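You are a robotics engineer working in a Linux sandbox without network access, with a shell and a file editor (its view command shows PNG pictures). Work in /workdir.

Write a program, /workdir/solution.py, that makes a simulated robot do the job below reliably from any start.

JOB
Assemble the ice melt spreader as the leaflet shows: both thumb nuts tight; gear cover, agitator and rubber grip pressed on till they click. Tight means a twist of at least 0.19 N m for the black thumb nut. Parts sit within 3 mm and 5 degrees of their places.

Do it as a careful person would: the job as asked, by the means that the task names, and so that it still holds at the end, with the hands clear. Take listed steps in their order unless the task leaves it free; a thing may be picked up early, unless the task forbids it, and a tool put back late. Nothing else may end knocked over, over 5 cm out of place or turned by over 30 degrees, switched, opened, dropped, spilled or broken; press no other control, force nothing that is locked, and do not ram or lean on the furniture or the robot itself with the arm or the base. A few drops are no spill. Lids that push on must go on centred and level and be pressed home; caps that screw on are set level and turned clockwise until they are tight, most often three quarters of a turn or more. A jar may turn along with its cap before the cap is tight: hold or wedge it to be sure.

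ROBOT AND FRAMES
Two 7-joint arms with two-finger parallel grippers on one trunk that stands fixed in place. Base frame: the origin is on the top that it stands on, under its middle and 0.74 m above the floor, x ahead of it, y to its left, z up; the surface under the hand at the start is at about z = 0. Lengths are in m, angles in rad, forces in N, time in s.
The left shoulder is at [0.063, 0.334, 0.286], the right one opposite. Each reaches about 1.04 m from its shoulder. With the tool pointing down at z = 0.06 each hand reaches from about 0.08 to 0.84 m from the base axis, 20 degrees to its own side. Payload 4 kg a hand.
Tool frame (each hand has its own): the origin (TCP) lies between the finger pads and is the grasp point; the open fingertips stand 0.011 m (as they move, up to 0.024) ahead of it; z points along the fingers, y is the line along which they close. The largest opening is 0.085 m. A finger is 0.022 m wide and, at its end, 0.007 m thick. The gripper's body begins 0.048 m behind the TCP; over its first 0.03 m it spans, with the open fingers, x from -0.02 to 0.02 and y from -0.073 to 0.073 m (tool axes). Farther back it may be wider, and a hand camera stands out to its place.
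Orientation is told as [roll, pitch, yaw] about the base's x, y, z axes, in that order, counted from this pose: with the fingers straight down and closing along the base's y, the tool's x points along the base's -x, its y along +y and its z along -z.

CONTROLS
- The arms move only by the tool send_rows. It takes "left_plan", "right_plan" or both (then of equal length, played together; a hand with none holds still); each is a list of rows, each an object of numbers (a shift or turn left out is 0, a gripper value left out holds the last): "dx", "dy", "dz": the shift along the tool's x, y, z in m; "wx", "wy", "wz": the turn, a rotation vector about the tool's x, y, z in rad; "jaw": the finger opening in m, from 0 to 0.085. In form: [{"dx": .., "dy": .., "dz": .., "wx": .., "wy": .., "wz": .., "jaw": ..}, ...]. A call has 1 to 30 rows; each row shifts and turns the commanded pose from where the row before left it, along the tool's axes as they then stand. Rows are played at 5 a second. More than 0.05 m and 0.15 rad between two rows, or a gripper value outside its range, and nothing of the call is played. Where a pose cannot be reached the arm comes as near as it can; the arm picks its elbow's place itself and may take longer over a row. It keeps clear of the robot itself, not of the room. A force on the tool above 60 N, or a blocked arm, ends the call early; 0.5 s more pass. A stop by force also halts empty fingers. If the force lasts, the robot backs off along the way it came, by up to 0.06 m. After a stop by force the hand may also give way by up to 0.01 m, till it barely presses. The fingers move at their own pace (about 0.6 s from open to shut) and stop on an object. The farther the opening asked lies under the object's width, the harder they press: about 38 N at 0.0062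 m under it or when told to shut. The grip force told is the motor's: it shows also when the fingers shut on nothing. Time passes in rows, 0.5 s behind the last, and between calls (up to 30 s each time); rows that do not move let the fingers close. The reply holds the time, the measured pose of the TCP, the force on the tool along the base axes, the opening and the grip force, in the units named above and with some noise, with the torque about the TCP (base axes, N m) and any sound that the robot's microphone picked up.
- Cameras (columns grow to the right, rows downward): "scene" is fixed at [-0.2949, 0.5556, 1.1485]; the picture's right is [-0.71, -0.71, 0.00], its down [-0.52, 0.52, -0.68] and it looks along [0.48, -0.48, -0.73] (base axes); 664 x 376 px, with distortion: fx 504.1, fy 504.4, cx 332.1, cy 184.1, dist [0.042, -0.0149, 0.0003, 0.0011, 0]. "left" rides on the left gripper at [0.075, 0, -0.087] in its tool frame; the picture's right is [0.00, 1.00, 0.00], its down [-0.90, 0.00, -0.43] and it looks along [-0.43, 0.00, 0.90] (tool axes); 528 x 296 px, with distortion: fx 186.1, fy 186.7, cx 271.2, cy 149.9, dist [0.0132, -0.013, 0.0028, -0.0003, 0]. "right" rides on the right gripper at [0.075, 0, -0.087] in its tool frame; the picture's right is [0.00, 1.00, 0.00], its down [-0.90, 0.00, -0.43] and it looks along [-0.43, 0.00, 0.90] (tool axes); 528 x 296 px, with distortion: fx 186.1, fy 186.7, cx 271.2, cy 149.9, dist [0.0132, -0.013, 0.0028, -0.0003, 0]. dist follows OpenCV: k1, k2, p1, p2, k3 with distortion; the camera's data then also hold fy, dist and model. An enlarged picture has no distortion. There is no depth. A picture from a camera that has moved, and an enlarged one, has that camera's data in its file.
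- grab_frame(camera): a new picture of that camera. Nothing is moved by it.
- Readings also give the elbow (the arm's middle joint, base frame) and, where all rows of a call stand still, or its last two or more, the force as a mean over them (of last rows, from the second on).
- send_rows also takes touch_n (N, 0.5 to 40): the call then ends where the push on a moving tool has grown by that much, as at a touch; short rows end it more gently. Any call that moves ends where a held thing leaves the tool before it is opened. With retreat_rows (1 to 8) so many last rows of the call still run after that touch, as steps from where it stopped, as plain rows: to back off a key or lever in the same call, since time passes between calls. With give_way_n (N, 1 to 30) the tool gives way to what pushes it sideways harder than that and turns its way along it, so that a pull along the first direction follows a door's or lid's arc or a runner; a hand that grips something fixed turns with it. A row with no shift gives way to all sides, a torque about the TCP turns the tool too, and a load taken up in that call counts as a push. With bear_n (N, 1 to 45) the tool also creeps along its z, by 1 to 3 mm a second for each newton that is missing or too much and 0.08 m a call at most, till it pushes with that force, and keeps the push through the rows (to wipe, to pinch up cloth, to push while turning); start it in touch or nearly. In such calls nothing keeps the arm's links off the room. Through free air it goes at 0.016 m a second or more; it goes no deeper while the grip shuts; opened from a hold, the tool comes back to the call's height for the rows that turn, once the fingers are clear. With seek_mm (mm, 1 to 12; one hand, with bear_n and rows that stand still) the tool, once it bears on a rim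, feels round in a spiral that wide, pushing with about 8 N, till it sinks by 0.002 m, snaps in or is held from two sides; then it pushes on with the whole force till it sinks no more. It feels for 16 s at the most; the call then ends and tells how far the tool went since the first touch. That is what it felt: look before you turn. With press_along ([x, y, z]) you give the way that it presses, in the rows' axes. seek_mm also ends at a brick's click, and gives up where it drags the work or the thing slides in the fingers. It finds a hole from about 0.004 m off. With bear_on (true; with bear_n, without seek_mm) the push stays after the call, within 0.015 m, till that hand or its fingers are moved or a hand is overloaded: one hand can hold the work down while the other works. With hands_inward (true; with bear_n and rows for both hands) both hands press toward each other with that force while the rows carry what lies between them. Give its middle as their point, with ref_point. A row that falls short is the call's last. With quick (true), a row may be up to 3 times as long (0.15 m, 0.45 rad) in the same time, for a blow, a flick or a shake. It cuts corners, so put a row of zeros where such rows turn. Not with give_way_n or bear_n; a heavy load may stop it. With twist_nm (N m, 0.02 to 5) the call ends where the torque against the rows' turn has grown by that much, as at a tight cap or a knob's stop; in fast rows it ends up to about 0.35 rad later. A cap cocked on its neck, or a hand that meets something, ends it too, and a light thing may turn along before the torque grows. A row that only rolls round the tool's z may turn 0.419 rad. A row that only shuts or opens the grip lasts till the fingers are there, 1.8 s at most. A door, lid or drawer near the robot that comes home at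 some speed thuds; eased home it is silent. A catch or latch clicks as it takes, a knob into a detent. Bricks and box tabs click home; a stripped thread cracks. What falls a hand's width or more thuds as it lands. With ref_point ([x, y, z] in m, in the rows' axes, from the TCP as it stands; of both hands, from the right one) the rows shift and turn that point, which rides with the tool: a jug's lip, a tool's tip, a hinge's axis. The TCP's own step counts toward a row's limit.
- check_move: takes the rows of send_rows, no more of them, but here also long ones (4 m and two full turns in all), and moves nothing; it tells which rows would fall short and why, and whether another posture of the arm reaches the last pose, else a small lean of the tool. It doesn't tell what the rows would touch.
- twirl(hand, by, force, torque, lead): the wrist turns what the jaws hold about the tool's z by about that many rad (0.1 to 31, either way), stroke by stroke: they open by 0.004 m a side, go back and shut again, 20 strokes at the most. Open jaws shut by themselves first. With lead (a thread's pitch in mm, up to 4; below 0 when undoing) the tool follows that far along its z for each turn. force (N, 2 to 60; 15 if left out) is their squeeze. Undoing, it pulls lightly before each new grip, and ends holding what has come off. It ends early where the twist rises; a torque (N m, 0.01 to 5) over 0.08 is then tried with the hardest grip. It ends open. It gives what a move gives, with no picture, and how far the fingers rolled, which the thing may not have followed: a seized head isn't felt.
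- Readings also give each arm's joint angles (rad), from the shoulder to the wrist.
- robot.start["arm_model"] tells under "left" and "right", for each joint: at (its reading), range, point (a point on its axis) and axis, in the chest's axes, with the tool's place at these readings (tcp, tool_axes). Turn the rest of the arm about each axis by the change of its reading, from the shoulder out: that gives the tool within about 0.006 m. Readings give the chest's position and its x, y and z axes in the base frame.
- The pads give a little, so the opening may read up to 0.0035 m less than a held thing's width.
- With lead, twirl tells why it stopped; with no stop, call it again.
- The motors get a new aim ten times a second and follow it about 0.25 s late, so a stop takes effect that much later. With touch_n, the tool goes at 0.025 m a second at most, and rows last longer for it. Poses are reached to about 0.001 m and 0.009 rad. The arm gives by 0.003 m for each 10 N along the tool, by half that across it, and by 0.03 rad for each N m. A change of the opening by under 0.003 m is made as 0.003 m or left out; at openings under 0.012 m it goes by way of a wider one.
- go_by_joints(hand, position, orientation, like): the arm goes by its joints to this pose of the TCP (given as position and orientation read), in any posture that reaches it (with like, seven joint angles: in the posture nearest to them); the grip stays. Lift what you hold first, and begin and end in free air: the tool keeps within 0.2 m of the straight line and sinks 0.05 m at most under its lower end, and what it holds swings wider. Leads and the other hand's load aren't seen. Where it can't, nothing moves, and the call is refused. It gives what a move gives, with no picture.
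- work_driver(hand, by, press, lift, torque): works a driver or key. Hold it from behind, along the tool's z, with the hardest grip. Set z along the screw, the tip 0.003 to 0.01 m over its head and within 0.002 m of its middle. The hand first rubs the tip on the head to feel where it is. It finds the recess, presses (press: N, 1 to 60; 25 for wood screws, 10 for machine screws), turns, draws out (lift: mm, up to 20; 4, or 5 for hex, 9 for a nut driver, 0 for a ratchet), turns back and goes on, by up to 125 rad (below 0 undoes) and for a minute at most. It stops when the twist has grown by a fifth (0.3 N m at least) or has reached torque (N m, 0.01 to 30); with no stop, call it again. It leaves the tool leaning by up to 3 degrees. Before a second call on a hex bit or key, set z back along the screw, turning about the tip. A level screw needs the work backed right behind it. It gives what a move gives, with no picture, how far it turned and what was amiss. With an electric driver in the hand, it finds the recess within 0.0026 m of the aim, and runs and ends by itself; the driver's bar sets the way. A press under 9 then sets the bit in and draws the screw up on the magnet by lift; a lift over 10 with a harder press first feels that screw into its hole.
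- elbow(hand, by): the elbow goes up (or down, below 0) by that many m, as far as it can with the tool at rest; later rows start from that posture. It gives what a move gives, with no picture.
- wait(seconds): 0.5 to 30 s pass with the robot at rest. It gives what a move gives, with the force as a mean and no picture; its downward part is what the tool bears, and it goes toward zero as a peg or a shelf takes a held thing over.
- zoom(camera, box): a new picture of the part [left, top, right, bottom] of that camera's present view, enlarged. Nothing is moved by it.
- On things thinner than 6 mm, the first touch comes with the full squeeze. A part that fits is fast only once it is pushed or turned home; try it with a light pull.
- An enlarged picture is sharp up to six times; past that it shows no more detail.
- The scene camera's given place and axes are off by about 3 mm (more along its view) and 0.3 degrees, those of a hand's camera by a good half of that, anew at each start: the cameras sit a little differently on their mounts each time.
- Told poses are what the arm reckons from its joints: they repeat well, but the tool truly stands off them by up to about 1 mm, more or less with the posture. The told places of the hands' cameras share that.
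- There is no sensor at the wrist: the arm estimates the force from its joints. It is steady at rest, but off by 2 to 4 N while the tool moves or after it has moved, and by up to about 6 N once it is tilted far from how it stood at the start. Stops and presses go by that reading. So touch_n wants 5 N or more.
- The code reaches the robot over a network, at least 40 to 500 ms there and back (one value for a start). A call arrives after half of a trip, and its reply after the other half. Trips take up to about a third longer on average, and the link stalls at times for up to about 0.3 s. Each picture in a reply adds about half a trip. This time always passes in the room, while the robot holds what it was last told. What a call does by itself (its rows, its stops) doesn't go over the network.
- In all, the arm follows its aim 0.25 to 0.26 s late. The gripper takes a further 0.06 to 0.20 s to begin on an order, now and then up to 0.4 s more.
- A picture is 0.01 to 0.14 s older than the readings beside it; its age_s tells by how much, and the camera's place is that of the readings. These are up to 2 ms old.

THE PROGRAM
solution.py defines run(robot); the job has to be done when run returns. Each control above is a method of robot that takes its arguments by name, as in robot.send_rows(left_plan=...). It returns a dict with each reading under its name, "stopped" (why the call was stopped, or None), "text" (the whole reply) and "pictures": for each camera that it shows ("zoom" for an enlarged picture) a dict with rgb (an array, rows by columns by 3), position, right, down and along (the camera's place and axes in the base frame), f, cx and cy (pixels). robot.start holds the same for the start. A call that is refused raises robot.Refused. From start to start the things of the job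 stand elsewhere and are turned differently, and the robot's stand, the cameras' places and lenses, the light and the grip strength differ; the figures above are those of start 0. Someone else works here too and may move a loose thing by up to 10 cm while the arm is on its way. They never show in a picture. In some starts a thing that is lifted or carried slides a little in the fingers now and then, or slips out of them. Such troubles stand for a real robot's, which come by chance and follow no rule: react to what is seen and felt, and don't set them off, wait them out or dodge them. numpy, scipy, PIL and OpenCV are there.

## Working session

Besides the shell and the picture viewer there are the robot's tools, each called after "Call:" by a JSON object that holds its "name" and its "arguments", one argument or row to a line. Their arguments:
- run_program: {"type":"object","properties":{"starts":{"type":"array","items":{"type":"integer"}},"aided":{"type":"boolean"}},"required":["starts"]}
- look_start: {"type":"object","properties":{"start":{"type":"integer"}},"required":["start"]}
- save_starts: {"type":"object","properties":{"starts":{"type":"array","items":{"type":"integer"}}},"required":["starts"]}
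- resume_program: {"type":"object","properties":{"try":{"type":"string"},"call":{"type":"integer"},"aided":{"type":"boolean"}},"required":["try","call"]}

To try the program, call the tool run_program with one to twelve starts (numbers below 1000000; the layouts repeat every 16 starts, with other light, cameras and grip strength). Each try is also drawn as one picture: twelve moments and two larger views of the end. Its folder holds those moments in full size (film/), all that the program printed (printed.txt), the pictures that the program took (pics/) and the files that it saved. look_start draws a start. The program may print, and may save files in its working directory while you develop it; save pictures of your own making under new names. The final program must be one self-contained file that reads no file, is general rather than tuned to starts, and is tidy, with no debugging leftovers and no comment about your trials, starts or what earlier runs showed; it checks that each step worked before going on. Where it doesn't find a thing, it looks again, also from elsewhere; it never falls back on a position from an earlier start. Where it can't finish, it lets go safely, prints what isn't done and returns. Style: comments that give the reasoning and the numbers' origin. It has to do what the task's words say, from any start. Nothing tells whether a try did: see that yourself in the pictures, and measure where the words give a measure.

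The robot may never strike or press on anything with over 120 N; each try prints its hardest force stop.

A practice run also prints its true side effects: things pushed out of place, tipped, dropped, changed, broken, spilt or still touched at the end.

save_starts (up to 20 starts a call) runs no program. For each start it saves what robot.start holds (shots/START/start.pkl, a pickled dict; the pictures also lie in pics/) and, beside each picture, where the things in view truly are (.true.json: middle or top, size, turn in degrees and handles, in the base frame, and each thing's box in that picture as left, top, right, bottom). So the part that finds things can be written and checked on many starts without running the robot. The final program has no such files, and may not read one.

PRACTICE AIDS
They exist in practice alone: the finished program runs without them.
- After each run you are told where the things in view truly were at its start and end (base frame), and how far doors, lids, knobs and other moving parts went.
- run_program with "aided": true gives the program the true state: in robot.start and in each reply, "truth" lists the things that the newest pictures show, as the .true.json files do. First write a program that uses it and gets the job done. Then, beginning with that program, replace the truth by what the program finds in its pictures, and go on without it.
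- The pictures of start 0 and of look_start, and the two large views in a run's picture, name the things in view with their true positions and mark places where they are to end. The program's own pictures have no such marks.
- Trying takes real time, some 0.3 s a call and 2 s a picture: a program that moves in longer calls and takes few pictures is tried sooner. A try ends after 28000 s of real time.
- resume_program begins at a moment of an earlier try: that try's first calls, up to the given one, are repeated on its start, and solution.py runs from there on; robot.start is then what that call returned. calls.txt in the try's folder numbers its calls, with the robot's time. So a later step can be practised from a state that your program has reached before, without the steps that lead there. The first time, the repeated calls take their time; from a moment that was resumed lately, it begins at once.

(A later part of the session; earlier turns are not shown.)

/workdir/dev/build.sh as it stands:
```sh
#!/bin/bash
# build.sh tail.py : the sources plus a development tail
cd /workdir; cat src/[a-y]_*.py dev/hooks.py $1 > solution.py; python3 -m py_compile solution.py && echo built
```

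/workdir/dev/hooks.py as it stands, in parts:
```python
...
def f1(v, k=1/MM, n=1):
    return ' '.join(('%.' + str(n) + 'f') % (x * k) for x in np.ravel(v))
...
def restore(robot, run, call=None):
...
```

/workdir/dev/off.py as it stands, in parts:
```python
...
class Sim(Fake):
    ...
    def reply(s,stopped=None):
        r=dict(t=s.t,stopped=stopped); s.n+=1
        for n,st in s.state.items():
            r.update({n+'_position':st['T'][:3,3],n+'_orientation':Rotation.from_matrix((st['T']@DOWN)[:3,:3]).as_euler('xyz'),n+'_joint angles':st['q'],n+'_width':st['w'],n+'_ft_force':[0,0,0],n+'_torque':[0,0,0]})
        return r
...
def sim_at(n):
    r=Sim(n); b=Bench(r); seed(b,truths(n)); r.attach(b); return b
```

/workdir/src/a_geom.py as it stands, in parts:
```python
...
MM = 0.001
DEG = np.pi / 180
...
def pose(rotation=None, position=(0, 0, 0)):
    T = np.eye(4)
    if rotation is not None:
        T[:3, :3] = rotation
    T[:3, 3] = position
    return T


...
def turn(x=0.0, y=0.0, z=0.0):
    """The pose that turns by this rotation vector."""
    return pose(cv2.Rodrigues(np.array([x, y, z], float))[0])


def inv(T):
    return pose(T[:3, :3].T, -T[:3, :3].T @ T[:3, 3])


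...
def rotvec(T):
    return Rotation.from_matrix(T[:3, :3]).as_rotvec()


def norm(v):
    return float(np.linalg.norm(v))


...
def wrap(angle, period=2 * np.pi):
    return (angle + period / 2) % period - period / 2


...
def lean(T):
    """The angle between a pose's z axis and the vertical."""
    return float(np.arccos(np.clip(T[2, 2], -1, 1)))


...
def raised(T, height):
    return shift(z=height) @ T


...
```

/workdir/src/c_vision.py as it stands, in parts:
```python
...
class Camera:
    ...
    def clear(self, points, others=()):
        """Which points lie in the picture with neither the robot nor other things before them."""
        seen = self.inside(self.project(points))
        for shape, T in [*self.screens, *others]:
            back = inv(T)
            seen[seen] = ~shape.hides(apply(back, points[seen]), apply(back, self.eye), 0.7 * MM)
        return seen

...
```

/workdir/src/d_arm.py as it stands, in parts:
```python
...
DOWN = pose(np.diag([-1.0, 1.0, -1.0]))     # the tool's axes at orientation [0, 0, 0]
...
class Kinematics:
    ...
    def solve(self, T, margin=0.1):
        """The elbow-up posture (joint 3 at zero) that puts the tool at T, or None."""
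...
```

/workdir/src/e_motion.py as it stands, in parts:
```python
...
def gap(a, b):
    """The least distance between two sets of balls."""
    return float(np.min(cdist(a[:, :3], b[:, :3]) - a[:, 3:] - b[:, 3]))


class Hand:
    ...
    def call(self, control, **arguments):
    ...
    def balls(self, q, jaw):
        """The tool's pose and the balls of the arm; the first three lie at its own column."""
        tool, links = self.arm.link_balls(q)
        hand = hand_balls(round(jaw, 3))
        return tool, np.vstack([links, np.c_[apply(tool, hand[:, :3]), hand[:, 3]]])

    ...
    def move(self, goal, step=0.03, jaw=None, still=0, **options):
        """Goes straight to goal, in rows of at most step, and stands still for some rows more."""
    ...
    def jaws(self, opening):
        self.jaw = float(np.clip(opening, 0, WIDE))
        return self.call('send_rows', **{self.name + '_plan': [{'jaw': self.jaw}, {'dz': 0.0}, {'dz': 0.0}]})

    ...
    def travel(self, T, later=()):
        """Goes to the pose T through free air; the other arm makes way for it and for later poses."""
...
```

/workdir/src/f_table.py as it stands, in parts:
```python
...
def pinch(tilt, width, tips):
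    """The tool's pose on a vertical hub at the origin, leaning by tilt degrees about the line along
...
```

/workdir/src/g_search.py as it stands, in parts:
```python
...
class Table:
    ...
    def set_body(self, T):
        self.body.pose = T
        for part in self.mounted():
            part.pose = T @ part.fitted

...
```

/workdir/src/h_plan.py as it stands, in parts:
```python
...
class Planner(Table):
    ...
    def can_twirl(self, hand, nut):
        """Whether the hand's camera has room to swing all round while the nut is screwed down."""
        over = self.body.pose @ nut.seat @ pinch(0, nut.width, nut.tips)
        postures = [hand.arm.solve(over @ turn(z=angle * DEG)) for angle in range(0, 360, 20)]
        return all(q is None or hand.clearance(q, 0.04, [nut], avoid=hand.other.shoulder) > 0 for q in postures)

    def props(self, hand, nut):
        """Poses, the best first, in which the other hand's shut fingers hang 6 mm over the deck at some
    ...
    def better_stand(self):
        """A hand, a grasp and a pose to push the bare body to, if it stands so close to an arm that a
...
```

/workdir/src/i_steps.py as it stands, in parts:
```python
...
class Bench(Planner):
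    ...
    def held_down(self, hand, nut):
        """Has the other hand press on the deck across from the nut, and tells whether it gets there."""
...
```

```bash
cd /workdir && cat > dev/off_prop.py <<'E'
exec(open('/workdir/dev/off.py').read())
for n in range(16):
    b=sim_at(n); t0=time.time()
    push=b.better_stand()
    if push: b.body.pose=push[2]
    for p in b.parts[:5]: p.fitted=p.seat
    b.set_body(b.body.pose); out=[]
    for nut in b.parts[5:7]:
        b.passages.clear()
        for hand in b.hands:
            if not b.can_twirl(hand,nut): out.append(hand.name[0]+':x'); continue
            T=b.body.pose@nut.seat@pinch(0,nut.width,nut.tips+1)
            opts=[(abs(q[6]),a) for a in np.arange(72)*5*DEG for q in [hand.arm.solve(T@turn(z=a),0.15)] if q is not None]
            if not opts: out.append(hand.name[0]+':noik'); continue
            T=T@turn(z=min(opts)[1]); nut.fitted=nut.seat; b.set_body(b.body.pose)
            try:
                hand.jaws(0.039); hand.travel(raised(T,0.06),[T]); hand.move(T)
                ps=b.props(hand,nut)
                with b.held_down(hand,nut) as ok: g=gap(hand.balls(hand.q,.03)[1],hand.other.balls(hand.other.q,0)[1]); l=lean(hand.other.tool@DOWN)
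                out.append(f'{hand.name[0]}:{len(ps)} {ok} gap{g/MM:.0f} lean{l/DEG:.0f}')
                hand.move(raised(T,0.1))
            except Trouble as e: out.append(str(e))
    print(n,f1(b.body.pose[:2,3],n=0),' | '.join(out),f'{time.time()-t0:.0f}s',flush=True)
E
timeout 570 python3 dev/off_prop.py
```

```text
SHORT left -0.00 -0.85 0.00 1.70 0.00 1.85 0.00 ['__enter__', 'held_down', 'jaws'] SHORT left -0.00 -0.85 0.00 1.70 0.00 1.85 0.00 ['__exit__', 'held_down', 'jaws'] SHORT left -0.00 -0.85 0.00 1.70 0.00 1.85 0.00 ['<module>', 'jaws'] SHORT right 0.00 -0.85 -0.00 1.70 -0.00 1.85 -0.00 ['__enter__', 'held_down', 'jaws'] SHORT right 0.00 -0.85 -0.00 1.70 -0.00 1.85 -0.00 ['__exit__', 'held_down', 'jaws'] SHORT right 0.00 -0.85 -0.00 1.70 -0.00 1.85 -0.00 ['<module>', 'jaws'] SHORT left -0.00 -0.85 0.00 1.70 0.00 1.85 0.00 ['__enter__', 'held_down', 'jaws'] SHORT left -0.00 -0.85 0.00 1.70 0.00 1.85 0.00 ['__exit__', 'held_down', 'jaws'] 0 308 -222 l:5 True gap49 lean50 | r:0 False gap427 lean25 | l:1 True gap40 lean50 | r:30 True gap42 lean35 10s
SHORT right 0.00 -0.85 -0.00 1.70 -0.00 1.85 -0.00 ['__enter__', 'held_down', 'jaws'] SHORT right 0.00 -0.85 -0.00 1.70 -0.00 1.85 -0.00 ['__exit__', 'held_down', 'jaws'] SHORT right 0.00 -0.85 -0.00 1.70 -0.00 1.85 -0.00 ['<module>', 'jaws'] SHORT left -0.00 -0.85 0.00 1.70 0.00 1.85 0.00 ['__enter__', 'held_down', 'jaws'] SHORT left -0.00 -0.85 0.00 1.70 0.00 1.85 0.00 ['__exit__', 'held_down', 'jaws'] SHORT left -0.00 -0.85 0.00 1.70 0.00 1.85 0.00 ['<module>', 'jaws'] SHORT right 0.00 -0.85 -0.00 1.70 -0.00 1.85 -0.00 ['__enter__', 'held_down', 'jaws'] SHORT right 0.00 -0.85 -0.00 1.70 -0.00 1.85 -0.00 ['__exit__', 'held_down', 'jaws'] SHORT right 0.00 -0.85 -0.00 1.70 -0.00 1.85 -0.00 ['<module>', 'jaws'] SHORT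 left -0.00 -0.85 0.00 1.70 0.00 1.85 0.00 ['__enter__', 'held_down', 'jaws'] SHORT left -0.00 -0.85 0.00 1.70 0.00 1.85 0.00 ['__exit__', 'held_down', 'jaws'] 1 456 -110 l:0 False gap273 lean25 | r:7 True gap54 lean50 | l:0 False gap375 lean25 | r:7 True gap53 lean50 10s
SHORT left -0.00 -0.85 0.00 1.70 0.00 1.85 0.00 ['__enter__', 'held_down', 'jaws'] SHORT left -0.00 -0.85 0.00 1.70 0.00 1.85 0.00 ['__exit__', 'held_down', 'jaws'] SHORT left -0.00 -0.85 0.00 1.70 0.00 1.85 0.00 ['<module>', 'jaws'] SHORT right 0.00 -0.85 -0.00 1.70 -0.00 1.85 -0.00 ['__enter__', 'held_down', 'jaws'] SHORT right 0.00 -0.85 -0.00 1.70 -0.00 1.85 -0.00 ['__exit__', 'held_down', 'jaws'] SHORT right 0.00 -0.85 -0.00 1.70 -0.00 1.85 -0.00 ['<module>', 'jaws'] SHORT left -0.00 -0.85 0.00 1.70 0.00 1.85 0.00 ['__enter__', 'held_down', 'jaws'] SHORT left -0.00 -0.85 0.00 1.70 0.00 1.85 0.00 ['__exit__', 'held_down', 'jaws'] 2 354 -160 l:4 True gap60 lean50 | r:21 True gap61 lean35 | l:13 True gap41 lean35 | r:0 False gap420 lean25 11s
SHORT left -0.00 -0.85 0.00 1.70 0.00 1.85 0.00 ['__enter__', 'held_down', 'jaws'] SHORT left -0.00 -0.85 0.00 1.70 0.00 1.85 0.00 ['__exit__', 'held_down', 'jaws'] SHORT left -0.00 -0.85 0.00 1.70 0.00 1.85 0.00 ['<module>', 'jaws'] SHORT right 0.00 -0.85 -0.00 1.70 -0.00 1.85 -0.00 ['__enter__', 'held_down', 'jaws'] SHORT right 0.00 -0.85 -0.00 1.70 -0.00 1.85 -0.00 ['__exit__', 'held_down', 'jaws'] SHORT right 0.00 -0.85 -0.00 1.70 -0.00 1.85 -0.00 ['<module>', 'jaws'] SHORT left -0.00 -0.85 0.00 1.70 0.00 1.85 0.00 ['__enter__', 'held_down', 'jaws'] SHORT left -0.00 -0.85 0.00 1.70 0.00 1.85 0.00 ['__exit__', 'held_down', 'jaws'] SHORT right 1.15 1.15 0.00 0.27 0.00 1.71 -0.04 ['<module>', 'move'] 3 379 254 l:0 False gap127 lean0 | r:13 True gap56 lean50 | l:0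 False gap540 lean25 | r:0 False gap151 lean25 15s
SHORT right 0.00 -0.85 -0.00 1.70 -0.00 1.85 -0.00 ['__enter__', 'held_down', 'jaws'] SHORT right 0.00 -0.85 -0.00 1.70 -0.00 1.85 -0.00 ['__exit__', 'held_down', 'jaws'] SHORT right 0.00 -0.85 -0.00 1.70 -0.00 1.85 -0.00 ['__enter__', 'held_down', 'jaws'] SHORT right 0.00 -0.85 -0.00 1.70 -0.00 1.85 -0.00 ['__exit__', 'held_down', 'jaws'] SHORT right 0.00 -0.85 -0.00 1.70 -0.00 1.85 -0.00 ['<module>', 'jaws'] SHORT left -0.00 -0.85 0.00 1.70 0.00 1.85 0.00 ['__enter__', 'held_down', 'jaws'] SHORT left -0.00 -0.85 0.00 1.70 0.00 1.85 0.00 ['__exit__', 'held_down', 'jaws'] 4 246 -233 l:8 True gap49 lean50 | r:noik | l:3 True gap26 lean50 | r:25 True gap54 lean35 9s
SHORT right 0.00 -0.85 -0.00 1.70 -0.00 1.85 -0.00 ['__enter__', 'held_down', 'jaws'] SHORT right 0.00 -0.85 -0.00 1.70 -0.00 1.85 -0.00 ['__exit__', 'held_down', 'jaws'] SHORT right 0.00 -0.85 -0.00 1.70 -0.00 1.85 -0.00 ['<module>', 'jaws'] SHORT left -0.00 -0.85 0.00 1.70 0.00 1.85 0.00 ['__enter__', 'held_down', 'jaws'] SHORT left -0.00 -0.85 0.00 1.70 0.00 1.85 0.00 ['__exit__', 'held_down', 'jaws'] SHORT left -0.00 -0.85 0.00 1.70 0.00 1.85 0.00 ['<module>', 'jaws'] SHORT left -0.00 -0.85 0.00 1.70 0.00 1.85 0.00 ['__enter__', 'held_down', 'jaws'] SHORT left -0.00 -0.85 0.00 1.70 0.00 1.85 0.00 ['__exit__', 'held_down', 'jaws'] 5 457 -215 l:2 True gap38 lean35 | r:0 False gap508 lean25 | the left arm cannot reach its goal | r:16 True gap55 lean35 13s
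SHORT left -0.00 -0.85 0.00 1.70 0.00 1.85 0.00 ['__enter__', 'held_down', 'jaws'] SHORT left -0.00 -0.85 0.00 1.70 0.00 1.85 0.00 ['__exit__', 'held_down', 'jaws'] SHORT left -0.00 -0.85 0.00 1.70 0.00 1.85 0.00 ['<module>', 'jaws'] SHORT right 0.00 -0.85 -0.00 1.70 -0.00 1.85 -0.00 ['__enter__', 'held_down', 'jaws'] SHORT right 0.00 -0.85 -0.00 1.70 -0.00 1.85 -0.00 ['__exit__', 'held_down', 'jaws'] 6 367 301 l:0 False gap123 lean0 | r:0 False gap142 lean25 | l:3 True gap76 lean50 | r:noik 7s
SHORT left 1.09 1.15 0.00 0.21 0.00 1.79 0.03 ['<module>', 'move'] SHORT left -0.00 -0.85 0.00 1.70 0.00 1.85 0.00 ['__enter__', 'held_down', 'jaws'] SHORT left -0.00 -0.85 0.00 1.70 0.00 1.85 0.00 ['__exit__', 'held_down', 'jaws'] SHORT left -0.00 -0.85 0.00 1.70 0.00 1.85 0.00 ['<module>', 'jaws'] SHORT right 0.00 -0.85 -0.00 1.70 -0.00 1.85 -0.00 ['__enter__', 'held_down', 'jaws'] SHORT right 0.00 -0.85 -0.00 1.70 -0.00 1.85 -0.00 ['__exit__', 'held_down', 'jaws'] SHORT right 0.00 -0.85 -0.00 1.70 -0.00 1.85 -0.00 ['<module>', 'jaws'] SHORT left -0.00 -0.85 0.00 1.70 0.00 1.85 0.00 ['__enter__', 'held_down', 'jaws'] SHORT left -0.00 -0.85 0.00 1.70 0.00 1.85 0.00 ['__exit__', 'held_down', 'jaws'] 7 386 -217 l:0 False gap158 lean0 | r:31 True gap52 lean35 | l:0 False gap265 lean25 | r:0 False gap461 lean25 9s
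SHORT left -0.00 -0.85 0.00 1.70 0.00 1.85 0.00 ['__enter__', 'held_down', 'jaws'] SHORT left -0.00 -0.85 0.00 1.70 0.00 1.85 0.00 ['__exit__', 'held_down', 'jaws'] SHORT left -0.00 -0.85 0.00 1.70 0.00 1.85 0.00 ['<module>', 'jaws'] SHORT right 0.00 -0.85 -0.00 1.70 -0.00 1.85 -0.00 ['__enter__', 'held_down', 'jaws'] SHORT right 0.00 -0.85 -0.00 1.70 -0.00 1.85 -0.00 ['__exit__', 'held_down', 'jaws'] SHORT right 0.00 -0.85 -0.00 1.70 -0.00 1.85 -0.00 ['<module>', 'jaws'] SHORT left -0.00 -0.85 0.00 1.70 0.00 1.85 0.00 ['__enter__', 'held_down', 'jaws'] SHORT left -0.00 -0.85 0.00 1.70 0.00 1.85 0.00 ['__exit__', 'held_down', 'jaws'] 8 413 -103 l:2 True gap64 lean50 | r:22 True gap55 lean35 | l:0 False gap336 lean25 | r:0 False gap386 lean25 10s
SHORT left -0.00 -0.85 0.00 1.70 0.00 1.85 0.00 ['__enter__', 'held_down', 'jaws'] SHORT left -0.00 -0.85 0.00 1.70 0.00 1.85 0.00 ['__exit__', 'held_down', 'jaws'] SHORT left -0.00 -0.85 0.00 1.70 0.00 1.85 0.00 ['<module>', 'jaws'] SHORT right 0.00 -0.85 -0.00 1.70 -0.00 1.85 -0.00 ['__enter__', 'held_down', 'jaws'] SHORT right 0.00 -0.85 -0.00 1.70 -0.00 1.85 -0.00 ['__exit__', 'held_down', 'jaws'] SHORT right 0.00 -0.85 -0.00 1.70 -0.00 1.85 -0.00 ['<module>', 'jaws'] SHORT left -0.00 -0.85 0.00 1.70 0.00 1.85 0.00 ['__enter__', 'held_down', 'jaws'] SHORT left -0.00 -0.85 0.00 1.70 0.00 1.85 0.00 ['__exit__', 'held_down', 'jaws'] 9 379 -66 l:3 True gap36 lean35 | r:1 True gap44 lean50 | l:0 False gap359 lean25 | r:12 True gap51 lean35 10s
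SHORT right 0.92 0.36 1.65 1.66 -0.36 1.51 -2.39 ['__enter__', 'held_down', 'jaws'] SHORT right 0.92 0.36 1.65 1.66 -0.36 1.51 -2.39 ['__exit__', 'held_down', 'jaws'] SHORT right 0.92 0.36 1.65 1.66 -0.36 1.51 -2.39 ['<module>', 'jaws'] SHORT left -0.00 -0.85 0.00 1.70 0.00 1.85 0.00 ['__enter__', 'held_down', 'jaws'] SHORT left -0.00 -0.85 0.00 1.70 0.00 1.85 0.00 ['__exit__', 'held_down', 'jaws'] SHORT left -0.00 -0.85 0.00 1.70 0.00 1.85 0.00 ['<module>', 'jaws'] SHORT right 0.00 -0.85 -0.00 1.70 -0.00 1.85 -0.00 ['__enter__', 'held_down', 'jaws'] SHORT right 0.00 -0.85 -0.00 1.70 -0.00 1.85 -0.00 ['__exit__', 'held_down', 'jaws'] SHORT left 1.03 1.08 0.00 0.35 0.00 1.71 0.00 ['<module>', 'move'] SHORT right 0.00 -0.85 -0.00 1.70 -0.00 1.85 -0.00 ['<module>', 'jaws'] SHORT left -0.00 -0.85 0.00 1.70 0.00 1.85 0.00 ['__enter__', 'held_down', 'jaws'] SHORT left -0.00 -0.85 0.00 1.70 0.00 1.85 0.00 ['__exit__', 'held_down', 'jaws'] 10 392 -193 l:0 False gap170 lean0 | r:0 False gap437 lean25 | l:2 True gap44 lean50 | r:31 True gap47 lean35 10s
SHORT right 0.00 -0.85 -0.00 1.70 -0.00 1.85 -0.00 ['__enter__', 'held_down', 'jaws'] SHORT right 0.00 -0.85 -0.00 1.70 -0.00 1.85 -0.00 ['__exit__', 'held_down', 'jaws'] SHORT right 0.00 -0.85 -0.00 1.70 -0.00 1.85 -0.00 ['<module>', 'jaws'] SHORT left -0.00 -0.85 0.00 1.70 0.00 1.85 0.00 ['__enter__', 'held_down', 'jaws'] SHORT left -0.00 -0.85 0.00 1.70 0.00 1.85 0.00 ['__exit__', 'held_down', 'jaws'] SHORT left -0.00 -0.85 0.00 1.70 0.00 1.85 0.00 ['<module>', 'jaws'] SHORT right 0.00 -0.85 -0.00 1.70 -0.00 1.85 -0.00 ['__enter__', 'held_down', 'jaws'] SHORT right 0.00 -0.85 -0.00 1.70 -0.00 1.85 -0.00 ['__exit__', 'held_down', 'jaws'] SHORT right 0.00 -0.85 -0.00 1.70 -0.00 1.85 -0.00 ['<module>', 'jaws'] SHORT left -0.00 -0.85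 0.00 1.70 0.00 1.85 0.00 ['__enter__', 'held_down', 'jaws'] SHORT left -0.00 -0.85 0.00 1.70 0.00 1.85 0.00 ['__exit__', 'held_down', 'jaws'] 11 428 152 l:5 True gap60 lean50 | r:14 True gap49 lean50 | l:0 False gap471 lean25 | r:0 False gap228 lean25 10s
SHORT left -0.00 -0.85 0.00 1.70 0.00 1.85 0.00 ['__enter__', 'held_down', 'jaws'] SHORT left -0.00 -0.85 0.00 1.70 0.00 1.85 0.00 ['__exit__', 'held_down', 'jaws'] SHORT left -0.00 -0.85 0.00 1.70 0.00 1.85 0.00 ['<module>', 'jaws'] SHORT right 0.00 -0.85 -0.00 1.70 -0.00 1.85 -0.00 ['__enter__', 'held_down', 'jaws'] SHORT right 0.00 -0.85 -0.00 1.70 -0.00 1.85 -0.00 ['__exit__', 'held_down', 'jaws'] SHORT right 0.00 -0.85 -0.00 1.70 -0.00 1.85 -0.00 ['<module>', 'jaws'] SHORT left -0.00 -0.85 0.00 1.70 0.00 1.85 0.00 ['__enter__', 'held_down', 'jaws'] SHORT left -0.00 -0.85 0.00 1.70 0.00 1.85 0.00 ['__exit__', 'held_down', 'jaws'] 12 273 -100 l:4 True gap71 lean50 | r:9 True gap45 lean35 | l:0 False gap227 lean25 | r:0 False gap291 lean25 12s
SHORT right 0.26 -0.85 -0.00 1.70 -0.00 1.85 -0.00 ['__enter__', 'held_down', 'jaws'] SHORT right 0.26 -0.85 -0.00 1.70 -0.00 1.85 -0.00 ['__exit__', 'held_down', 'jaws'] SHORT left 1.31 1.15 0.00 0.28 -0.00 1.71 0.04 ['<module>', 'move'] SHORT right 0.26 -0.85 -0.00 1.70 -0.00 1.85 -0.00 ['__enter__', 'held_down', 'jaws'] SHORT right 0.26 -0.85 -0.00 1.70 -0.00 1.85 -0.00 ['__exit__', 'held_down', 'jaws'] SHORT right 0.26 -0.85 -0.00 1.70 -0.00 1.85 -0.00 ['<module>', 'jaws'] SHORT left -0.00 -0.85 0.00 1.70 0.00 1.85 0.00 ['__enter__', 'held_down', 'jaws'] SHORT left -0.00 -0.85 0.00 1.70 0.00 1.85 0.00 ['__exit__', 'held_down', 'jaws'] 13 291 -299 l:0 False gap54 lean25 | r:noik | l:0 False gap165 lean25 | r:2 False gap519 lean25 20s
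SHORT left -0.00 -0.85 0.00 1.70 0.00 1.85 0.00 ['__enter__', 'held_down', 'jaws'] SHORT left -0.00 -0.85 0.00 1.70 0.00 1.85 0.00 ['__exit__', 'held_down', 'jaws'] SHORT left -0.00 -0.85 0.00 1.70 0.00 1.85 0.00 ['<module>', 'jaws'] SHORT right 0.00 -0.85 -0.00 1.70 -0.00 1.85 -0.00 ['__enter__', 'held_down', 'jaws'] SHORT right 0.00 -0.85 -0.00 1.70 -0.00 1.85 -0.00 ['__exit__', 'held_down', 'jaws'] SHORT right 0.00 -0.85 -0.00 1.70 -0.00 1.85 -0.00 ['<module>', 'jaws'] SHORT left -0.00 -0.85 0.00 1.70 0.00 1.85 0.00 ['__enter__', 'held_down', 'jaws'] SHORT left -0.00 -0.85 0.00 1.70 0.00 1.85 0.00 ['__exit__', 'held_down', 'jaws'] 14 322 -170 l:11 True gap52 lean35 | r:0 False gap427 lean25 | l:3 True gap69 lean50 | r:22 True gap59 lean35 15s
SHORT left -0.00 -0.85 0.00 1.70 0.00 1.85 0.00 ['__enter__', 'held_down', 'jaws'] SHORT left -0.00 -0.85 0.00 1.70 0.00 1.85 0.00 ['__exit__', 'held_down', 'jaws'] SHORT left -0.00 -0.85 0.00 1.70 0.00 1.85 0.00 ['<module>', 'jaws'] SHORT right 0.00 -0.85 -0.00 1.70 -0.00 1.85 -0.00 ['__enter__', 'held_down', 'jaws'] SHORT right 0.00 -0.85 -0.00 1.70 -0.00 1.85 -0.00 ['__exit__', 'held_down', 'jaws'] SHORT right 0.00 -0.85 -0.00 1.70 -0.00 1.85 -0.00 ['<module>', 'jaws'] SHORT left -0.26 -0.85 0.00 1.70 0.00 1.85 0.00 ['__enter__', 'held_down', 'jaws'] SHORT left -0.26 -0.85 0.00 1.70 0.00 1.85 0.00 ['__exit__', 'held_down', 'jaws'] 15 143 166 l:noik | r:8 True gap26 lean50 | l:20 True gap42 lean35 | r:0 False gap54 lean25 14s
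```

```bash
cd /workdir && sed -i "s/print('SHORT',h.name,.*end=' '); return/return/" dev/off.py && grep -H '^idle' runs/037_start*/log.txt | sed 's/runs.037_start//; s/.log.txt//; s/ 0\./ ./g; s/-0\./-./g' | awk '{n=NF; s=$1" "$2" n"n-5; for(i=(n-17>4?n-17:4);i<=n;i++) s=s" "$i; print s}'
```

```text
300:idle -.05 n19 -.05 -.02 -.07 -.03 .08 .20 .27 .14 .34 .11 .28 .24 .31 .34 .22 .43 Fz 6
301:idle .05 n27 .18 .19 .22 .18 .13 .15 .35 .29 .22 .36 .15 .30 .25 .29 .37 .26 Fz 4
301:idle .03 n23 .04 .05 .12 .02 .08 -.01 .15 .14 .24 .13 .15 .28 .42 .24 .26 .34 Fz 4
302:idle -.12 n29 .27 .17 .07 .14 .08 .01 .03 .14 .11 .23 .22 .16 .25 .39 .31 .31 Fz 4
302:idle -.20 n28 .08 .09 -.13 -.07 .01 -.01 -.08 .10 .22 .05 .14 .23 .25 .33 .33 .39 Fz 4
305:idle .01 n30 .18 .22 .04 .17 .05 .11 .10 .16 .15 .25 .23 .14 .21 .47 .34 .34 Fz 6
305:idle -.02 n52 .15 .14 .06 .17 .10 -.12 .01 .07 .16 .10 -.10 .16 .08 .13 .09 .08 Fz 1
306:idle -.03 n20 .14 .19 -.07 .08 -.03 .25 .07 .21 .19 .05 .13 .19 .33 .36 .26 .26 Fz 4
306:idle -.10 n10 .04 .10 .20 .10 .06 .29 .38 .29 .35 .18 Fz 5
307:idle -.01 n52 .21 .22 .28 .15 .21 .24 .23 .19 .22 .15 .02 .19 .23 .20 .19 .22 Fz 0
307:idle .03 n52 .34 .28 .18 .22 .27 .23 .23 .15 .07 .18 .12 .20 .09 .26 .08 .14 Fz 3
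309:idle .03 n36 .10 .30 -.03 .07 -.20 .10 .26 .28 .28 .06 .11 .21 .30 .34 .38 .30 Fz 5
310:idle .01 n37 .15 .08 .16 .09 .08 .11 .03 .06 .14 .18 .19 .34 .14 .27 .43 .41 Fz 4
310:idle -.09 n52 .22 .13 .38 .12 .31 .21 .14 .21 .19 .06 .13 -.03 .03 -.00 -.05 -.04 Fz 3
310:idle -.10 n7 .17 .10 .12 .30 .39 .48 .44 Fz 8
311:idle .08 n16 .13 .17 .21 .24 .19 .11 .22 .21 .01 .09 .22 .11 .37 .28 .40 .27 Fz 8
311:idle .13 n25 .20 -.04 .07 .02 .02 .10 .15 .17 .11 .27 .16 .33 .14 .25 .37 .53 Fz 3
```

```bash
cd /workdir && for s in 307 309; do L=$(grep -n -m1 '^idle' runs/037_start$s/log.txt | cut -d: -f1); sed -n "$((L-56)),$((L+8))p" runs/037_start$s/log.txt | awk '/send_rows/{for(i=1;i<=NF;i++) if($i=="F") printf "%s z%s F%s T%s | ", $1,$(i-1),$(i+3),$(i+5); next} /^n/{print}'; echo; done
```

```text
[424] z142.4 F1 T-0.04 | [425] z142.4 F1 T-0.03 | [426] z142.5 F1 T-0.03 | [427] z142.5 F6 T-0.05 | [428] z142.5 F5 T0.07 | [429] z142.5 F6 T0.05 | [430] z142.5 F6 T-0.06 | [431] z142.4 F6 T-0.08 | [432] z142.3 F5 T0.04 | [433] z142.3 F5 T0.02 | [434] z142.2 F5 T0.03 | [435] z142.2 F4 T0.06 | [436] z142.2 F5 T0.01 | [437] z142.1 F4 T0.08 | [438] z142.1 F6 T0.16 | [439] z142.1 F5 T0.18 | [440] z142.0 F6 T0.21 | [441] z142.0 F5 T0.23 | [442] z141.9 F3 T0.26 | [443] z141.9 F5 T0.24 | [444] z141.8 F5 T0.15 | [445] z141.8 F5 T0.17 | [446] z141.8 F4 T0.15 | [447] z141.7 F6 T0.18 | [448] z141.6 F4 T0.20 | [449] z141.6 F4 T0.10 | [450] z141.5 F4 T0.14 | [451] z141.4 F5 T0.17 | [452] z141.3 F3 T0.14 | [453] z141.3 F4 T0.12 | [454] z141.3 F4 T0.04 | [455] z141.2 F4 T0.06 | [456] z141.1 F5 T0.15 | [457] z141.0 F4 T0.14 | [458] z141.0 F3 T0.08 | [459] z140.9 F4 T-0.08 | [460] z140.8 F5 T-0.02 | [461] z140.8 F5 T0.04 | [462] z140.4 F4 T0.13 | [463] z140.4 F5 T0.15 | [464] z140.3 F4 T0.20 | [465]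 z140.2 F3 T0.21 | [466] z140.1 F5 T0.27 | [467] z140.0 F3 T0.14 | [468] z139.9 F3 T0.20 | [469] z140.0 F4 T0.23 | [470] z140.0 F4 T0.22 | [471] z139.9 F5 T0.18 | [472] z139.8 F0 T0.21 | [473] z139.8 F3 T0.14 | [474] z139.7 F0 T0.01 | [475] z139.6 F2 T0.18 | [476] z139.6 F1 T0.22 | [477] z139.5 F2 T0.19 | [478] z139.5 F2 T0.18 | [479] z139.6 F0 T0.21 | [480] z142.2 F-0 T0.05 | [481] z141.8 F-1 T0.09 | [483] z142.0 F1 T-0.02 | [484] z142.0 F0 T0.04 | n125 body s0.77 d 2.1 -1.6 -0.5 r 0.1 0.4 -0.1
n126 check s0.88 d 0.8 -0.5 1.5 r -1.1 1.9 0.2

n97 check s0.85 d 0.1 -0.5 2.9 r -1.0 -0.3 0.1
[305] z145.3 F0 T0.03 | [307] z143.9 F-0 T0.27 | [308] z144.7 F0 T0.02 | n98 body s0.85 d -0.6 -0.1 0.2 r 0.1 0.0 -0.2
n99 check s0.92 d -0.3 0.1 0.2 r 0.1 -1.4 -0.0
[312] z142.4 F-2 T0.06 | [313] z142.5 F0 T0.02 | [314] z142.3 F0 T0.08 | [315] z142.3 F1 T0.01 | [316] z142.3 F0 T0.14 | [317] z142.2 F0 T-0.12 | [318] z142.2 F-1 T0.10 | [319] z142.2 F1 T-0.08 | [320] z142.2 F2 T0.05 | [321] z142.5 F2 T0.26 | [322] z142.5 F6 T0.25 | [323] z142.5 F5 T0.05 | [324] z142.5 F6 T0.10 | [325] z142.5 F6 T-0.08 | [326] z142.5 F6 T-0.04 | [327] z142.5 F6 T0.00 | [328] z142.5 F7 T0.10 | [329] z142.4 F5 T0.07 | [330] z142.5 F4 T0.01 | [331] z142.4 F7 T0.30 | [332] z142.4 F5 T0.17 | [333] z142.4 F4 T0.29 | [334] z142.4 F7 T0.19 | [335] z142.4 F5 T0.19 | [336] z142.4 F7 T0.06 | [337] z142.3 F6 T0.20 | [338] z142.3 F5 T0.06 | [339] z142.2 F7 T-0.05 | [340] z142.1 F6 T0.15 | [341] z142.1 F4 T0.29 | [342] z142.0 F5 T0.04 | [343] z141.7 F6 T0.12 | [344] z141.7 F4 T0.33 | [345] z141.6 F4 T0.00 | [346] z141.5 F5 T0.09 | [347] z141.5 F5 T-0.18 | [348] z141.4 F6 T0.12 | [349] z141.4 F5 T0.29 | [350] z141.2 F5 T0.31 | [351] z141.3 F5 T0.31 | [352] z141.2 F3 T0.08 | [353] z141.2 F6 T0.13 | [354] z141.1 F4 T0.24 |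 [355] z141.0 F5 T0.33 | [356] z141.2 F5 T0.37 | [357] z141.2 F5 T0.41 | [358] z141.2 F5 T0.33 | [359] z141.2 F2 T0.24 | [360] z141.0 F1 T-0.01 | [361] z152.8 F-0 T-0.15 | [362] z202.4 F-0 T-0.11 | n100 body s0.36 d 2.1 -1.7 1.4 r 0.1 0.1 -3.5
```

```bash
cd /workdir && for s in 305 307 309 310 306; do echo == $s; grep -A7 -E '^twirled .* h (0|-0|1)\.' runs/037_start$s/log.txt | grep -E 'twirled|touch_n' | cut -c1-60; done
cat > dev/tail9.py <<'E'

def run(robot):
    b = restore(robot, RUN[round(robot.start['t'])])
    hand = b.busy; nut = [p for p in b.parts if isinstance(p, Nut) and p.fitted is not None][-1]
    home = hand.aim
    def truth():
        ts = hand.robot.grab_frame(camera=hand.name)['truth']
        n = min([t for t in ts if 'nut' in t['name']], key=lambda t: norm(np.array(t['centre']) - hand.tool[:3, 3]))
        return np.array([[t for t in ts if 'body' in t['name']][0]['yaw'], n['yaw']])
    def go(angle, step, thr):
        rows = [{'wz': step}] * int(round(angle / step)); T = hand.tool
        r = hand.call('send_rows', **{hand.name + '_plan': rows}, twist_nm=thr)
        hand.aim = hand.tool
        return bool(r['stopped']), rotvec(inv(T) @ hand.tool)[2], hand.twist
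    print('grip force', hand.reply[hand.name + '_finger_force'])
    for step in (0.02, 0.06):
        o = []
        for thr in (0.1, 0.15, 0.2, 0.25, 0.3):
            for _ in range(2):
                s, a, t = go(0.6, step, thr); o.append(f'{thr}:' + (f'STOP@{a:.2f}' if s else '-'))
            hand.move(home); hand.move(hand.aim @ turn(z=0.05))
        print('free', step, ' '.join(o))
    for step in (0.02, 0.06):
        o = []
        for thr in (0.2, 0.3, 0.4, 0.5, 0.6):
            hand.jaws(0.039); hand.move(home); hand.move(hand.aim @ turn(z=0.05)); y0 = truth(); hand.jaws(0); ff = hand.reply[hand.name + '_finger_force']
            s, a, t = go(0.6, step, thr); d = wrap(truth() - y0, 360)
            o.append(f'{thr}:' + ('STOP' if s else '-') + f'@{a:.2f} T{t:.2f} body{d[0]:.0f} nut{d[1] - d[0]:.0f} |')
        print('grip', ff, step, ' '.join(o))
RUN = {}
E
```

```text
== 305
twirled 9.1 the twist at the wrist rose to the torqu h -0.2
  [412] t954 r send_rows {'touch_n': 8} p 403.4 -155.3 142.8
twirled 9.6 the twist at the wrist rose to the torqu h 1.0
  [508] t1302 r send_rows {'touch_n': 8} p 503.5 -64.9 142.9
== 307
twirled 9.5 the twist at the wrist rose to the torqu h 0.9
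  [417] t828 r send_rows {'touch_n': 8} p 419.7 198.3 142.3 
twirled 0.0 the twist at the wrist rose to the torqu h 1.5
  [488] t957 r send_rows {'touch_n': 8} p 421.6 197.1 143.1 
  [489] t958 r send_rows {'touch_n': 8} p 422.7 196.2 143.2 
  [490] t960 r send_rows {'touch_n': 8} p 422.1 196.0 142.3 
== 309
twirled 9.5 the twist at the wrist rose to the torqu h 0.2
  [312] t638 l send_rows {'touch_n': 8} p 386.2 -221.6 142.4
== 310
twirled 9.5 the twist at the wrist rose to the torqu h 0.3
  [478] t910 r send_rows {'touch_n': 8} p 310.7 264.1 142.1 
twirled 14.0 None h 1.7
  [574] t1182 l send_rows {'touch_n': 8} p 427.4 335.6 143.5
  [575] t1183 l send_rows {'touch_n': 8} p 428.2 334.7 144.8
twirled 9.1 the twist at the wrist rose to the torqu h 0.8
  [582] t1237 l send_rows {'touch_n': 8} p 430.0 334.7 143.5
twirled 0.0 the twist at the wrist rose to the torqu h 1.0
  [653] t1367 l send_rows {'touch_n': 8} p 432.2 337.2 143.7
  [654] t1369 l send_rows {'touch_n': 8} p 431.0 337.7 143.8
== 306
twirled 9.5 the twist at the wrist rose to the torqu h 0.7
  [572] t1084 l send_rows {'touch_n': 8} p 422.2 -167.9 142.
twirled 14.0 None h 1.7
  [669] t1362 l send_rows {'touch_n': 8} p 289.4 -147.4 143.
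twirled 9.5 the twist at the wrist rose to the torqu h -0.3
  [676] t1422 l send_rows {'touch_n': 8} p 288.6 -147.6 141.
  [677] t1424 l send_rows {'touch_n': 8} p 289.3 -146.3 141.
  [678] t1425 l send_rows {'touch_n': 8} p 288.6 -147.5 141.
```

```bash
cd /workdir && sed -i "s/^RUN = {}/RUN = {954: '037_start305', 1302: '037_start305', 828: '037_start307', 638: '037_start309', 910: '037_start310', 1084: '037_start306'}/" dev/tail9.py && dev/build.sh dev/tail9.py
```

```text
built
```

Call:
{"name": "resume_program", "arguments": {
  "try": "037_start307",
  "call": 418,
  "aided": true
}}

```text
start 307: the program ran to its end; ended at 1059 s after 111 calls; force stops 0; side effects: none; picture: runs/053_start307/film.png
truly, at the start (base frame, m): spreader body middle [0.379, 0.228, 0.061], turned 114.0 degrees; gear spindle middle [0.451, 0.389, 0.064], turned -85.0 degrees; gear crank middle [0.385, -0.115, 0.025], turned 107.0 degrees; spinner disc middle [0.228, 0.533, 0.011], turned 73.0 degrees; hopper deck middle [0.403, 0.622, 0.009], turned 61.0 degrees; flow disc middle [0.299, 0.38, 0.01], turned -178.0 degrees; hopper middle [0.623, -0.199, 0.04], turned -109.0 degrees; lump sieve middle [0.221, -0.289, 0.012], turned -26.0 degrees; gear cover middle [0.149, 0.178, 0.018], turned 155.0 degrees; black thumb nut middle [0.152, -0.002, 0.008], turned 133.0 degrees; black thumb nut middle [0.211, 0.319, 0.008], turned 116.0 degrees; agitator middle [0.519, 0.053, 0.009], turned 11.0 degrees; rubber grip middle [0.481, -0.264, 0.015], turned -5.0 degrees; crank rest middle [0.51, -0.047, 0.027], turned -90.0 degrees; spindle holder middle [0.451, 0.389, 0.008], turned -85.0 degrees; spreader leaflet middle [0.671, 0.138, 0.133], turned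 -90.0 degrees
truly, at the end (base frame, m): spreader body middle [0.381, 0.226, 0.061], turned 88.0 degrees; gear spindle middle [0.382, 0.252, 0.084], turned -92.0 degrees; gear crank middle [0.385, 0.312, 0.038], turned 88.0 degrees; spinner disc middle [0.383, 0.251, 0.097], turned -2.0 degrees; hopper deck middle [0.383, 0.251, 0.119], turned 88.0 degrees; flow disc middle [0.299, 0.38, 0.01], turned -178.0 degrees; hopper middle [0.623, -0.199, 0.04], turned -109.0 degrees; lump sieve middle [0.221, -0.289, 0.012], turned -26.0 degrees; gear cover middle [0.383, 0.259, 0.068], turned 88.0 degrees; black thumb nut middle [0.152, -0.002, 0.008], turned 133.0 degrees; black thumb nut middle [0.42, 0.199, 0.121], turned 23.0 degrees; agitator middle [0.519, 0.053, 0.009], turned 11.0 degrees; spindle holder middle [0.451, 0.389, 0.008], turned -85.0 degrees; spreader leaflet middle [0.671, 0.138, 0.133], turned -90.0 degrees; crank rest middle [0.51, -0.047, 0.027], turned -90.0 degrees
grip force 0.0
free 0.02 0.1:STOP@0.37 0.1:STOP@0.11 0.15:STOP@0.33 0.15:STOP@0.25 0.2:STOP@0.06 0.2:- 0.25:- 0.25:- 0.3:- 0.3:STOP@0.41
free 0.06 0.1:STOP@0.07 0.1:STOP@0.10 0.15:- 0.15:STOP@0.15 0.2:- 0.2:STOP@0.52 0.25:- 0.25:- 0.3:- 0.3:-
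grip 26.1 0.02 0.2:-@0.60 T0.12 body0 nut0 | 0.3:-@0.61 T-0.08 body0 nut0 | 0.4:-@0.60 T0.03 body0 nut0 | 0.5:-@0.60 T-0.05 body0 nut0 | 0.6:-@0.60 T0.27 body0 nut0 |
grip 25.8 0.06 0.2:-@0.60 T0.00 body0 nut0 | 0.3:-@0.60 T-0.09 body0 nut0 | 0.4:-@0.60 T0.05 body0 nut0 | 0.5:-@0.61 T0.10 body0 nut0 | 0.6:-@0.60 T0.04 body0 nut0 |
```

Call:
{"name": "resume_program", "arguments": {
  "try": "037_start309",
  "call": 313,
  "aided": true
}}

```text
start 309: the program ran to its end; ended at 844 s after 111 calls; force stops 0; side effects: spread nut0 is still touched; picture: runs/054_start309/film.png
truly, at the start (base frame, m): spreader body middle [0.435, -0.201, 0.061], turned -7.0 degrees; gear spindle middle [0.418, -0.022, 0.064], turned -97.0 degrees; gear crank middle [0.28, -0.361, 0.025], turned 149.0 degrees; hopper deck middle [0.544, 0.219, 0.009], turned 157.0 degrees; flow disc middle [0.531, 0.076, 0.01], turned -96.0 degrees; hopper middle [0.532, -0.491, 0.04], turned -143.0 degrees; lump sieve middle [0.22, -0.561, 0.012], turned 21.0 degrees; gear cover middle [0.228, -0.222, 0.018], turned -151.0 degrees; black thumb nut middle [0.306, -0.067, 0.008], turned 127.0 degrees; black thumb nut middle [0.384, -0.354, 0.008], turned -28.0 degrees; agitator middle [0.399, -0.522, 0.009], turned -8.0 degrees; rubber grip middle [0.133, -0.103, 0.015], turned 7.0 degrees; spindle holder middle [0.418, -0.022, 0.008], turned -97.0 degrees; spreader leaflet middle [0.682, -0.164, 0.133], turned -90.0 degrees; crank rest middle [0.51, -0.347, 0.027], turned -90.0 degrees
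truly, at the end (base frame, m): spreader body middle [0.38, -0.268, 0.061], turned -155.0 degrees; gear spindle middle [0.356, -0.279, 0.084], turned -94.0 degrees; gear crank middle [0.304, -0.307, 0.038], turned -155.0 degrees; spinner disc middle [0.356, -0.279, 0.097], turned 26.0 degrees; hopper deck middle [0.356, -0.279, 0.119], turned 25.0 degrees; flow disc middle [0.531, 0.076, 0.01], turned -96.0 degrees; hopper middle [0.532, -0.491, 0.04], turned -143.0 degrees; lump sieve middle [0.22, -0.561, 0.012], turned 21.0 degrees; gear cover middle [0.35, -0.282, 0.068], turned -155.0 degrees; black thumb nut middle [0.386, -0.22, 0.121], turned 6.0 degrees; black thumb nut middle [0.275, -0.303, 0.008], turned -80.0 degrees; agitator middle [0.399, -0.522, 0.009], turned -8.0 degrees; rubber grip middle [0.133, -0.103, 0.015], turned 7.0 degrees; crank rest middle [0.509, -0.361, 0.027], turned -76.0 degrees; spindle holder middle [0.418, -0.022, 0.008], turned -97.0 degrees; spreader leaflet middle [0.682, -0.164, 0.133], turned -90.0 degrees
grip force 0.1
free 0.02 0.1:STOP@0.60 0.1:- 0.15:STOP@0.07 0.15:STOP@0.16 0.2:- 0.2:- 0.25:STOP@0.33 0.25:- 0.3:- 0.3:-
free 0.06 0.1:STOP@0.15 0.1:STOP@0.02 0.15:STOP@0.27 0.15:- 0.2:- 0.2:STOP@0.19 0.25:- 0.25:- 0.3:- 0.3:-
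grip 39.0 0.02 0.2:STOP@0.01 T-0.28 body0 nut0 | 0.3:STOP@0.34 T0.01 body-2 nut-16 | 0.4:STOP@0.17 T0.13 body-6 nut-3 | 0.5:STOP@0.05 T-0.14 body-1 nut-2 | 0.6:-@0.59 T0.11 body-23 nut-6 |
grip 38.6 0.06 0.2:STOP@0.05 T-0.03 body-3 nut0 | 0.3:STOP@0.06 T-0.28 body-1 nut1 | 0.4:-@0.60 T0.01 body-28 nut-1 | 0.5:-@0.60 T0.05 body-30 nut0 | 0.6:-@0.59 T0.41 body-28 nut-1 |
```

```bash
cd /workdir && tail -42 runs/053_start307/log.txt | cut -c1-140 | head -24; grep -h -o 'finger_force[^,]*' runs/037_start30*/calls.txt 2>/dev/null | head -3; head -5 runs/053_start307/calls.txt; grep -c . runs/037_start307/log.txt; sed -n 462,482p runs/037_start307/log.txt | cut -c1-200
```

```text
  [467] t964 l send_rows  p 110.4 315.7 491.2 F 1 0 -0 Tz 0.07 w 0.0  
  [468] t970 l send_rows {'twist_nm': 0.3} p 110.4 315.9 491.0 F 1 2 1 Tz -0.08 w 0.0  
  [469] t972 l send_rows  p 110.5 316.0 491.1 F 1 2 2 Tz -0.07 w 38.8  
  [470] t974 l send_rows  p 109.9 315.0 490.8 F 2 0 0 Tz 0.09 w 38.8  
  [471] t975 l send_rows  p 110.3 314.9 490.8 F 1 0 -0 Tz 0.08 w 38.8  
  [472] t977 l send_rows  p 110.3 315.0 490.8 F 0 0 -0 Tz 0.08 w 0.0  
  [473] t984 l send_rows {'twist_nm': 0.4} p 109.9 315.1 491.0 F 0 0 1 Tz 0.03 w 0.0  
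  [474] t986 l send_rows  p 109.9 315.1 491.0 F 0 0 1 Tz 0.02 w 38.8  
  [475] t988 l send_rows  p 110.1 315.3 490.8 F 0 -0 1 Tz 0.22 w 38.8  
  [476] t989 l send_rows  p 110.2 315.3 490.9 F 1 1 -0 Tz -0.07 w 38.8  
  [477] t990 l send_rows  p 110.2 315.3 490.9 F 1 1 -0 Tz -0.06 w 0.0  
  [478] t997 l send_rows {'twist_nm': 0.5} p 110.6 315.3 490.9 F 2 1 0 Tz -0.05 w 0.0  
  [479] t999 l send_rows  p 110.6 315.4 490.9 F 2 1 -0 Tz -0.05 w 38.8  
  [480] t1001 l send_rows  p 109.7 315.9 491.0 F 1 0 0 Tz -0.08 w 38.8  
  [481] t1002 l send_rows  p 109.5 315.9 491.0 F 0 1 1 Tz 0.15 w 38.8  
  [482] t1004 l send_rows  p 109.6 315.9 490.9 F 1 1 1 Tz 0.12 w 0.0  
  [483] t1011 l send_rows {'twist_nm': 0.6} p 109.8 316.0 490.9 F 1 -0 1 Tz 0.27 w 0.0  
  [484] t1013 l send_rows  p 109.8 316.1 490.9 F 0 0 1 Tz 0.26 w 38.8  
  [485] t1015 l send_rows  p 110.4 315.6 491.0 F 1 0 -1 Tz 0.06 w 38.8  
  [486] t1016 l send_rows  p 110.5 315.6 491.1 F -0 0 -1 Tz 0.11 w 38.8  
  [487] t1018 l send_rows  p 110.5 315.6 491.0 F -0 0 -1 Tz 0.11 w 0.0  
  [488] t1020 l send_rows {'twist_nm': 0.2} p 110.5 315.7 490.9 F 0 1 1 Tz 0.00 w 0.0  
  [489] t1022 l send_rows  p 110.6 315.7 490.9 F 0 1 1 Tz 0.12 w 38.8  
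  [490] t1024 l send_rows  p 109.5 315.0 490.7 F 1 2 1 Tz -0.16 w 38.8  
1 0.1 s grab_frame
2 0.4 s grab_frame
3 0.7 s grab_frame
4 5.3 s zoom
5 5.5 s zoom
1376
twirled 14.0 None h 5.6
  [400] t695 r send_rows {'touch_n': 8} p 418.5 200.8 147.4 F 0 -0 1 Tz 0.01 w 38.8  
  [401] t696 r send_rows {'touch_n': 8} p 418.5 200.8 147.4 F 0 -0 1 Tz 0.02 w 38.8  
  [402] t698 r send_rows {'touch_n': 8} p 419.7 200.2 147.2 F 2 -1 1 Tz 0.05 w 38.8  
  [403] t699 r send_rows {'touch_n': 8} p 419.7 200.2 147.3 F 2 -1 1 Tz 0.04 w 38.8  
  [404] t760 r twirl {'by': 14, 'force': 12, 'torque': 0.08, 'lead': 1.25} p 419.5 198.4 144.7 F -0 -1 0 Tz 0.04 w 38.8  {'fingers rolled': 13.998, 'strokes': 6}
  [405] t761 r send_rows  p 419.5 198.4 144.7 F 0 -1 0 Tz 0.03 w 38.8  
  [406] t765 r send_rows  p 419.5 199.1 144.8 F 1 -1 -0 Tz 0.03 w 38.8  
n121 body s0.80 d 0.9 -1.6 -0.2 r -0.0 0.1 -1.1
n122 check s0.86 d 1.8 -0.8 3.5 r 0.1 -0.4 -0.1
twirled 14.0 None h 3.5
  [410] t769 r send_rows {'touch_n': 8} p 419.5 198.9 145.6 F -0 -2 -0 Tz 0.02 w 38.8  
  [411] t821 r twirl {'by': 14, 'force': 12, 'torque': 0.08, 'lead': 1.25} p 420.0 199.2 143.5 F -1 0 1 Tz 0.00 w 38.8 the twist at the wrist rose to the torque asked for {'fingers rolled': 9.495, 'st
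  [412] t822 r send_rows  p 420.0 199.2 143.5 F -1 0 0 Tz -0.01 w 38.8  
  [413] t824 r send_rows  p 419.8 199.1 143.2 F -1 -1 1 Tz 0.04 w 38.8  
n123 body s0.82 d 0.4 -0.2 -0.4 r 0.2 0.2 -0.0
n124 check s0.89 d 1.2 0.5 0.9 r 2.2 0.3 0.2
twirled 9.5 the twist at the wrist rose to the torqu h 0.9
  [417] t828 r send_rows {'touch_n': 8} p 419.7 198.3 142.3 F 0 -0 0 Tz 0.04 w 38.8  
  [418] t830 r send_rows  p 419.7 198.3 142.2 F 1 -0 1 Tz 0.02 w 38.8  
  [419] t831 r send_rows  p 419.8 198.1 142.1 F 1 0 2 Tz 0.01 w 38.8  
```

```bash
cd /workdir && cat > dev/tail9.py <<'E'

def run(robot):
    b = restore(robot, RUN[round(robot.start['t'])])
    hand = b.busy = min(b.hands, key=lambda h: h.tool[2, 3]); nut = [p for p in b.parts if isinstance(p, Nut) and p.fitted is not None][-1]
    def truth():
        ts = hand.robot.grab_frame(camera=hand.name)['truth']
        n = min([t for t in ts if 'nut' in t['name']], key=lambda t: norm(np.array(t['centre']) - hand.tool[:3, 3]))
        y = [t for t in ts if 'body' in t['name']][0]['yaw']
        return np.array([y, n['yaw'] - y])
    with b.held_down(hand, nut) as held:
        print('held', held, 'helper force', f1(hand.other.force, 1, 0))
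        y0 = truth(); hand.jaws(0); print('grip', hand.reply[hand.name + '_finger_force'], hand.width)
        hand.move(hand.aim @ turn(z=-0.7)); print('undone', wrap(truth() - y0, 360))
        o = []
        for i in range(14):
            tw = []
            for _ in range(4):
                hand.move(hand.aim @ turn(z=0.03), still=2); tw.append(hand.twist)
            o.append('%.0f/%.0f:%.2f' % (*wrap(truth() - y0, 360), np.mean(tw)))
        print('slow', ' '.join(o), 'helper force', f1(hand.other.force, 1, 0))
        for step in (0.02, 0.1, 0.1, 0.25):
            hand.jaws(0.039); hand.move(hand.aim @ turn(z=-1)); hand.jaws(0)
            hand.call('send_rows', **{hand.name + '_plan': [{'wz': step}] * int(min(30, 1 / step))}); hand.aim = hand.tool
            print('fast', step, wrap(truth() - y0, 360), hand.twist, hand.reply.get('heard'))
        hand.jaws(0.039)
RUN = {954: '037_start305', 1302: '037_start305', 828: '037_start307', 638: '037_start309', 910: '037_start310', 1084: '037_start306'}
E
dev/build.sh dev/tail9.py
```

```text
built
```

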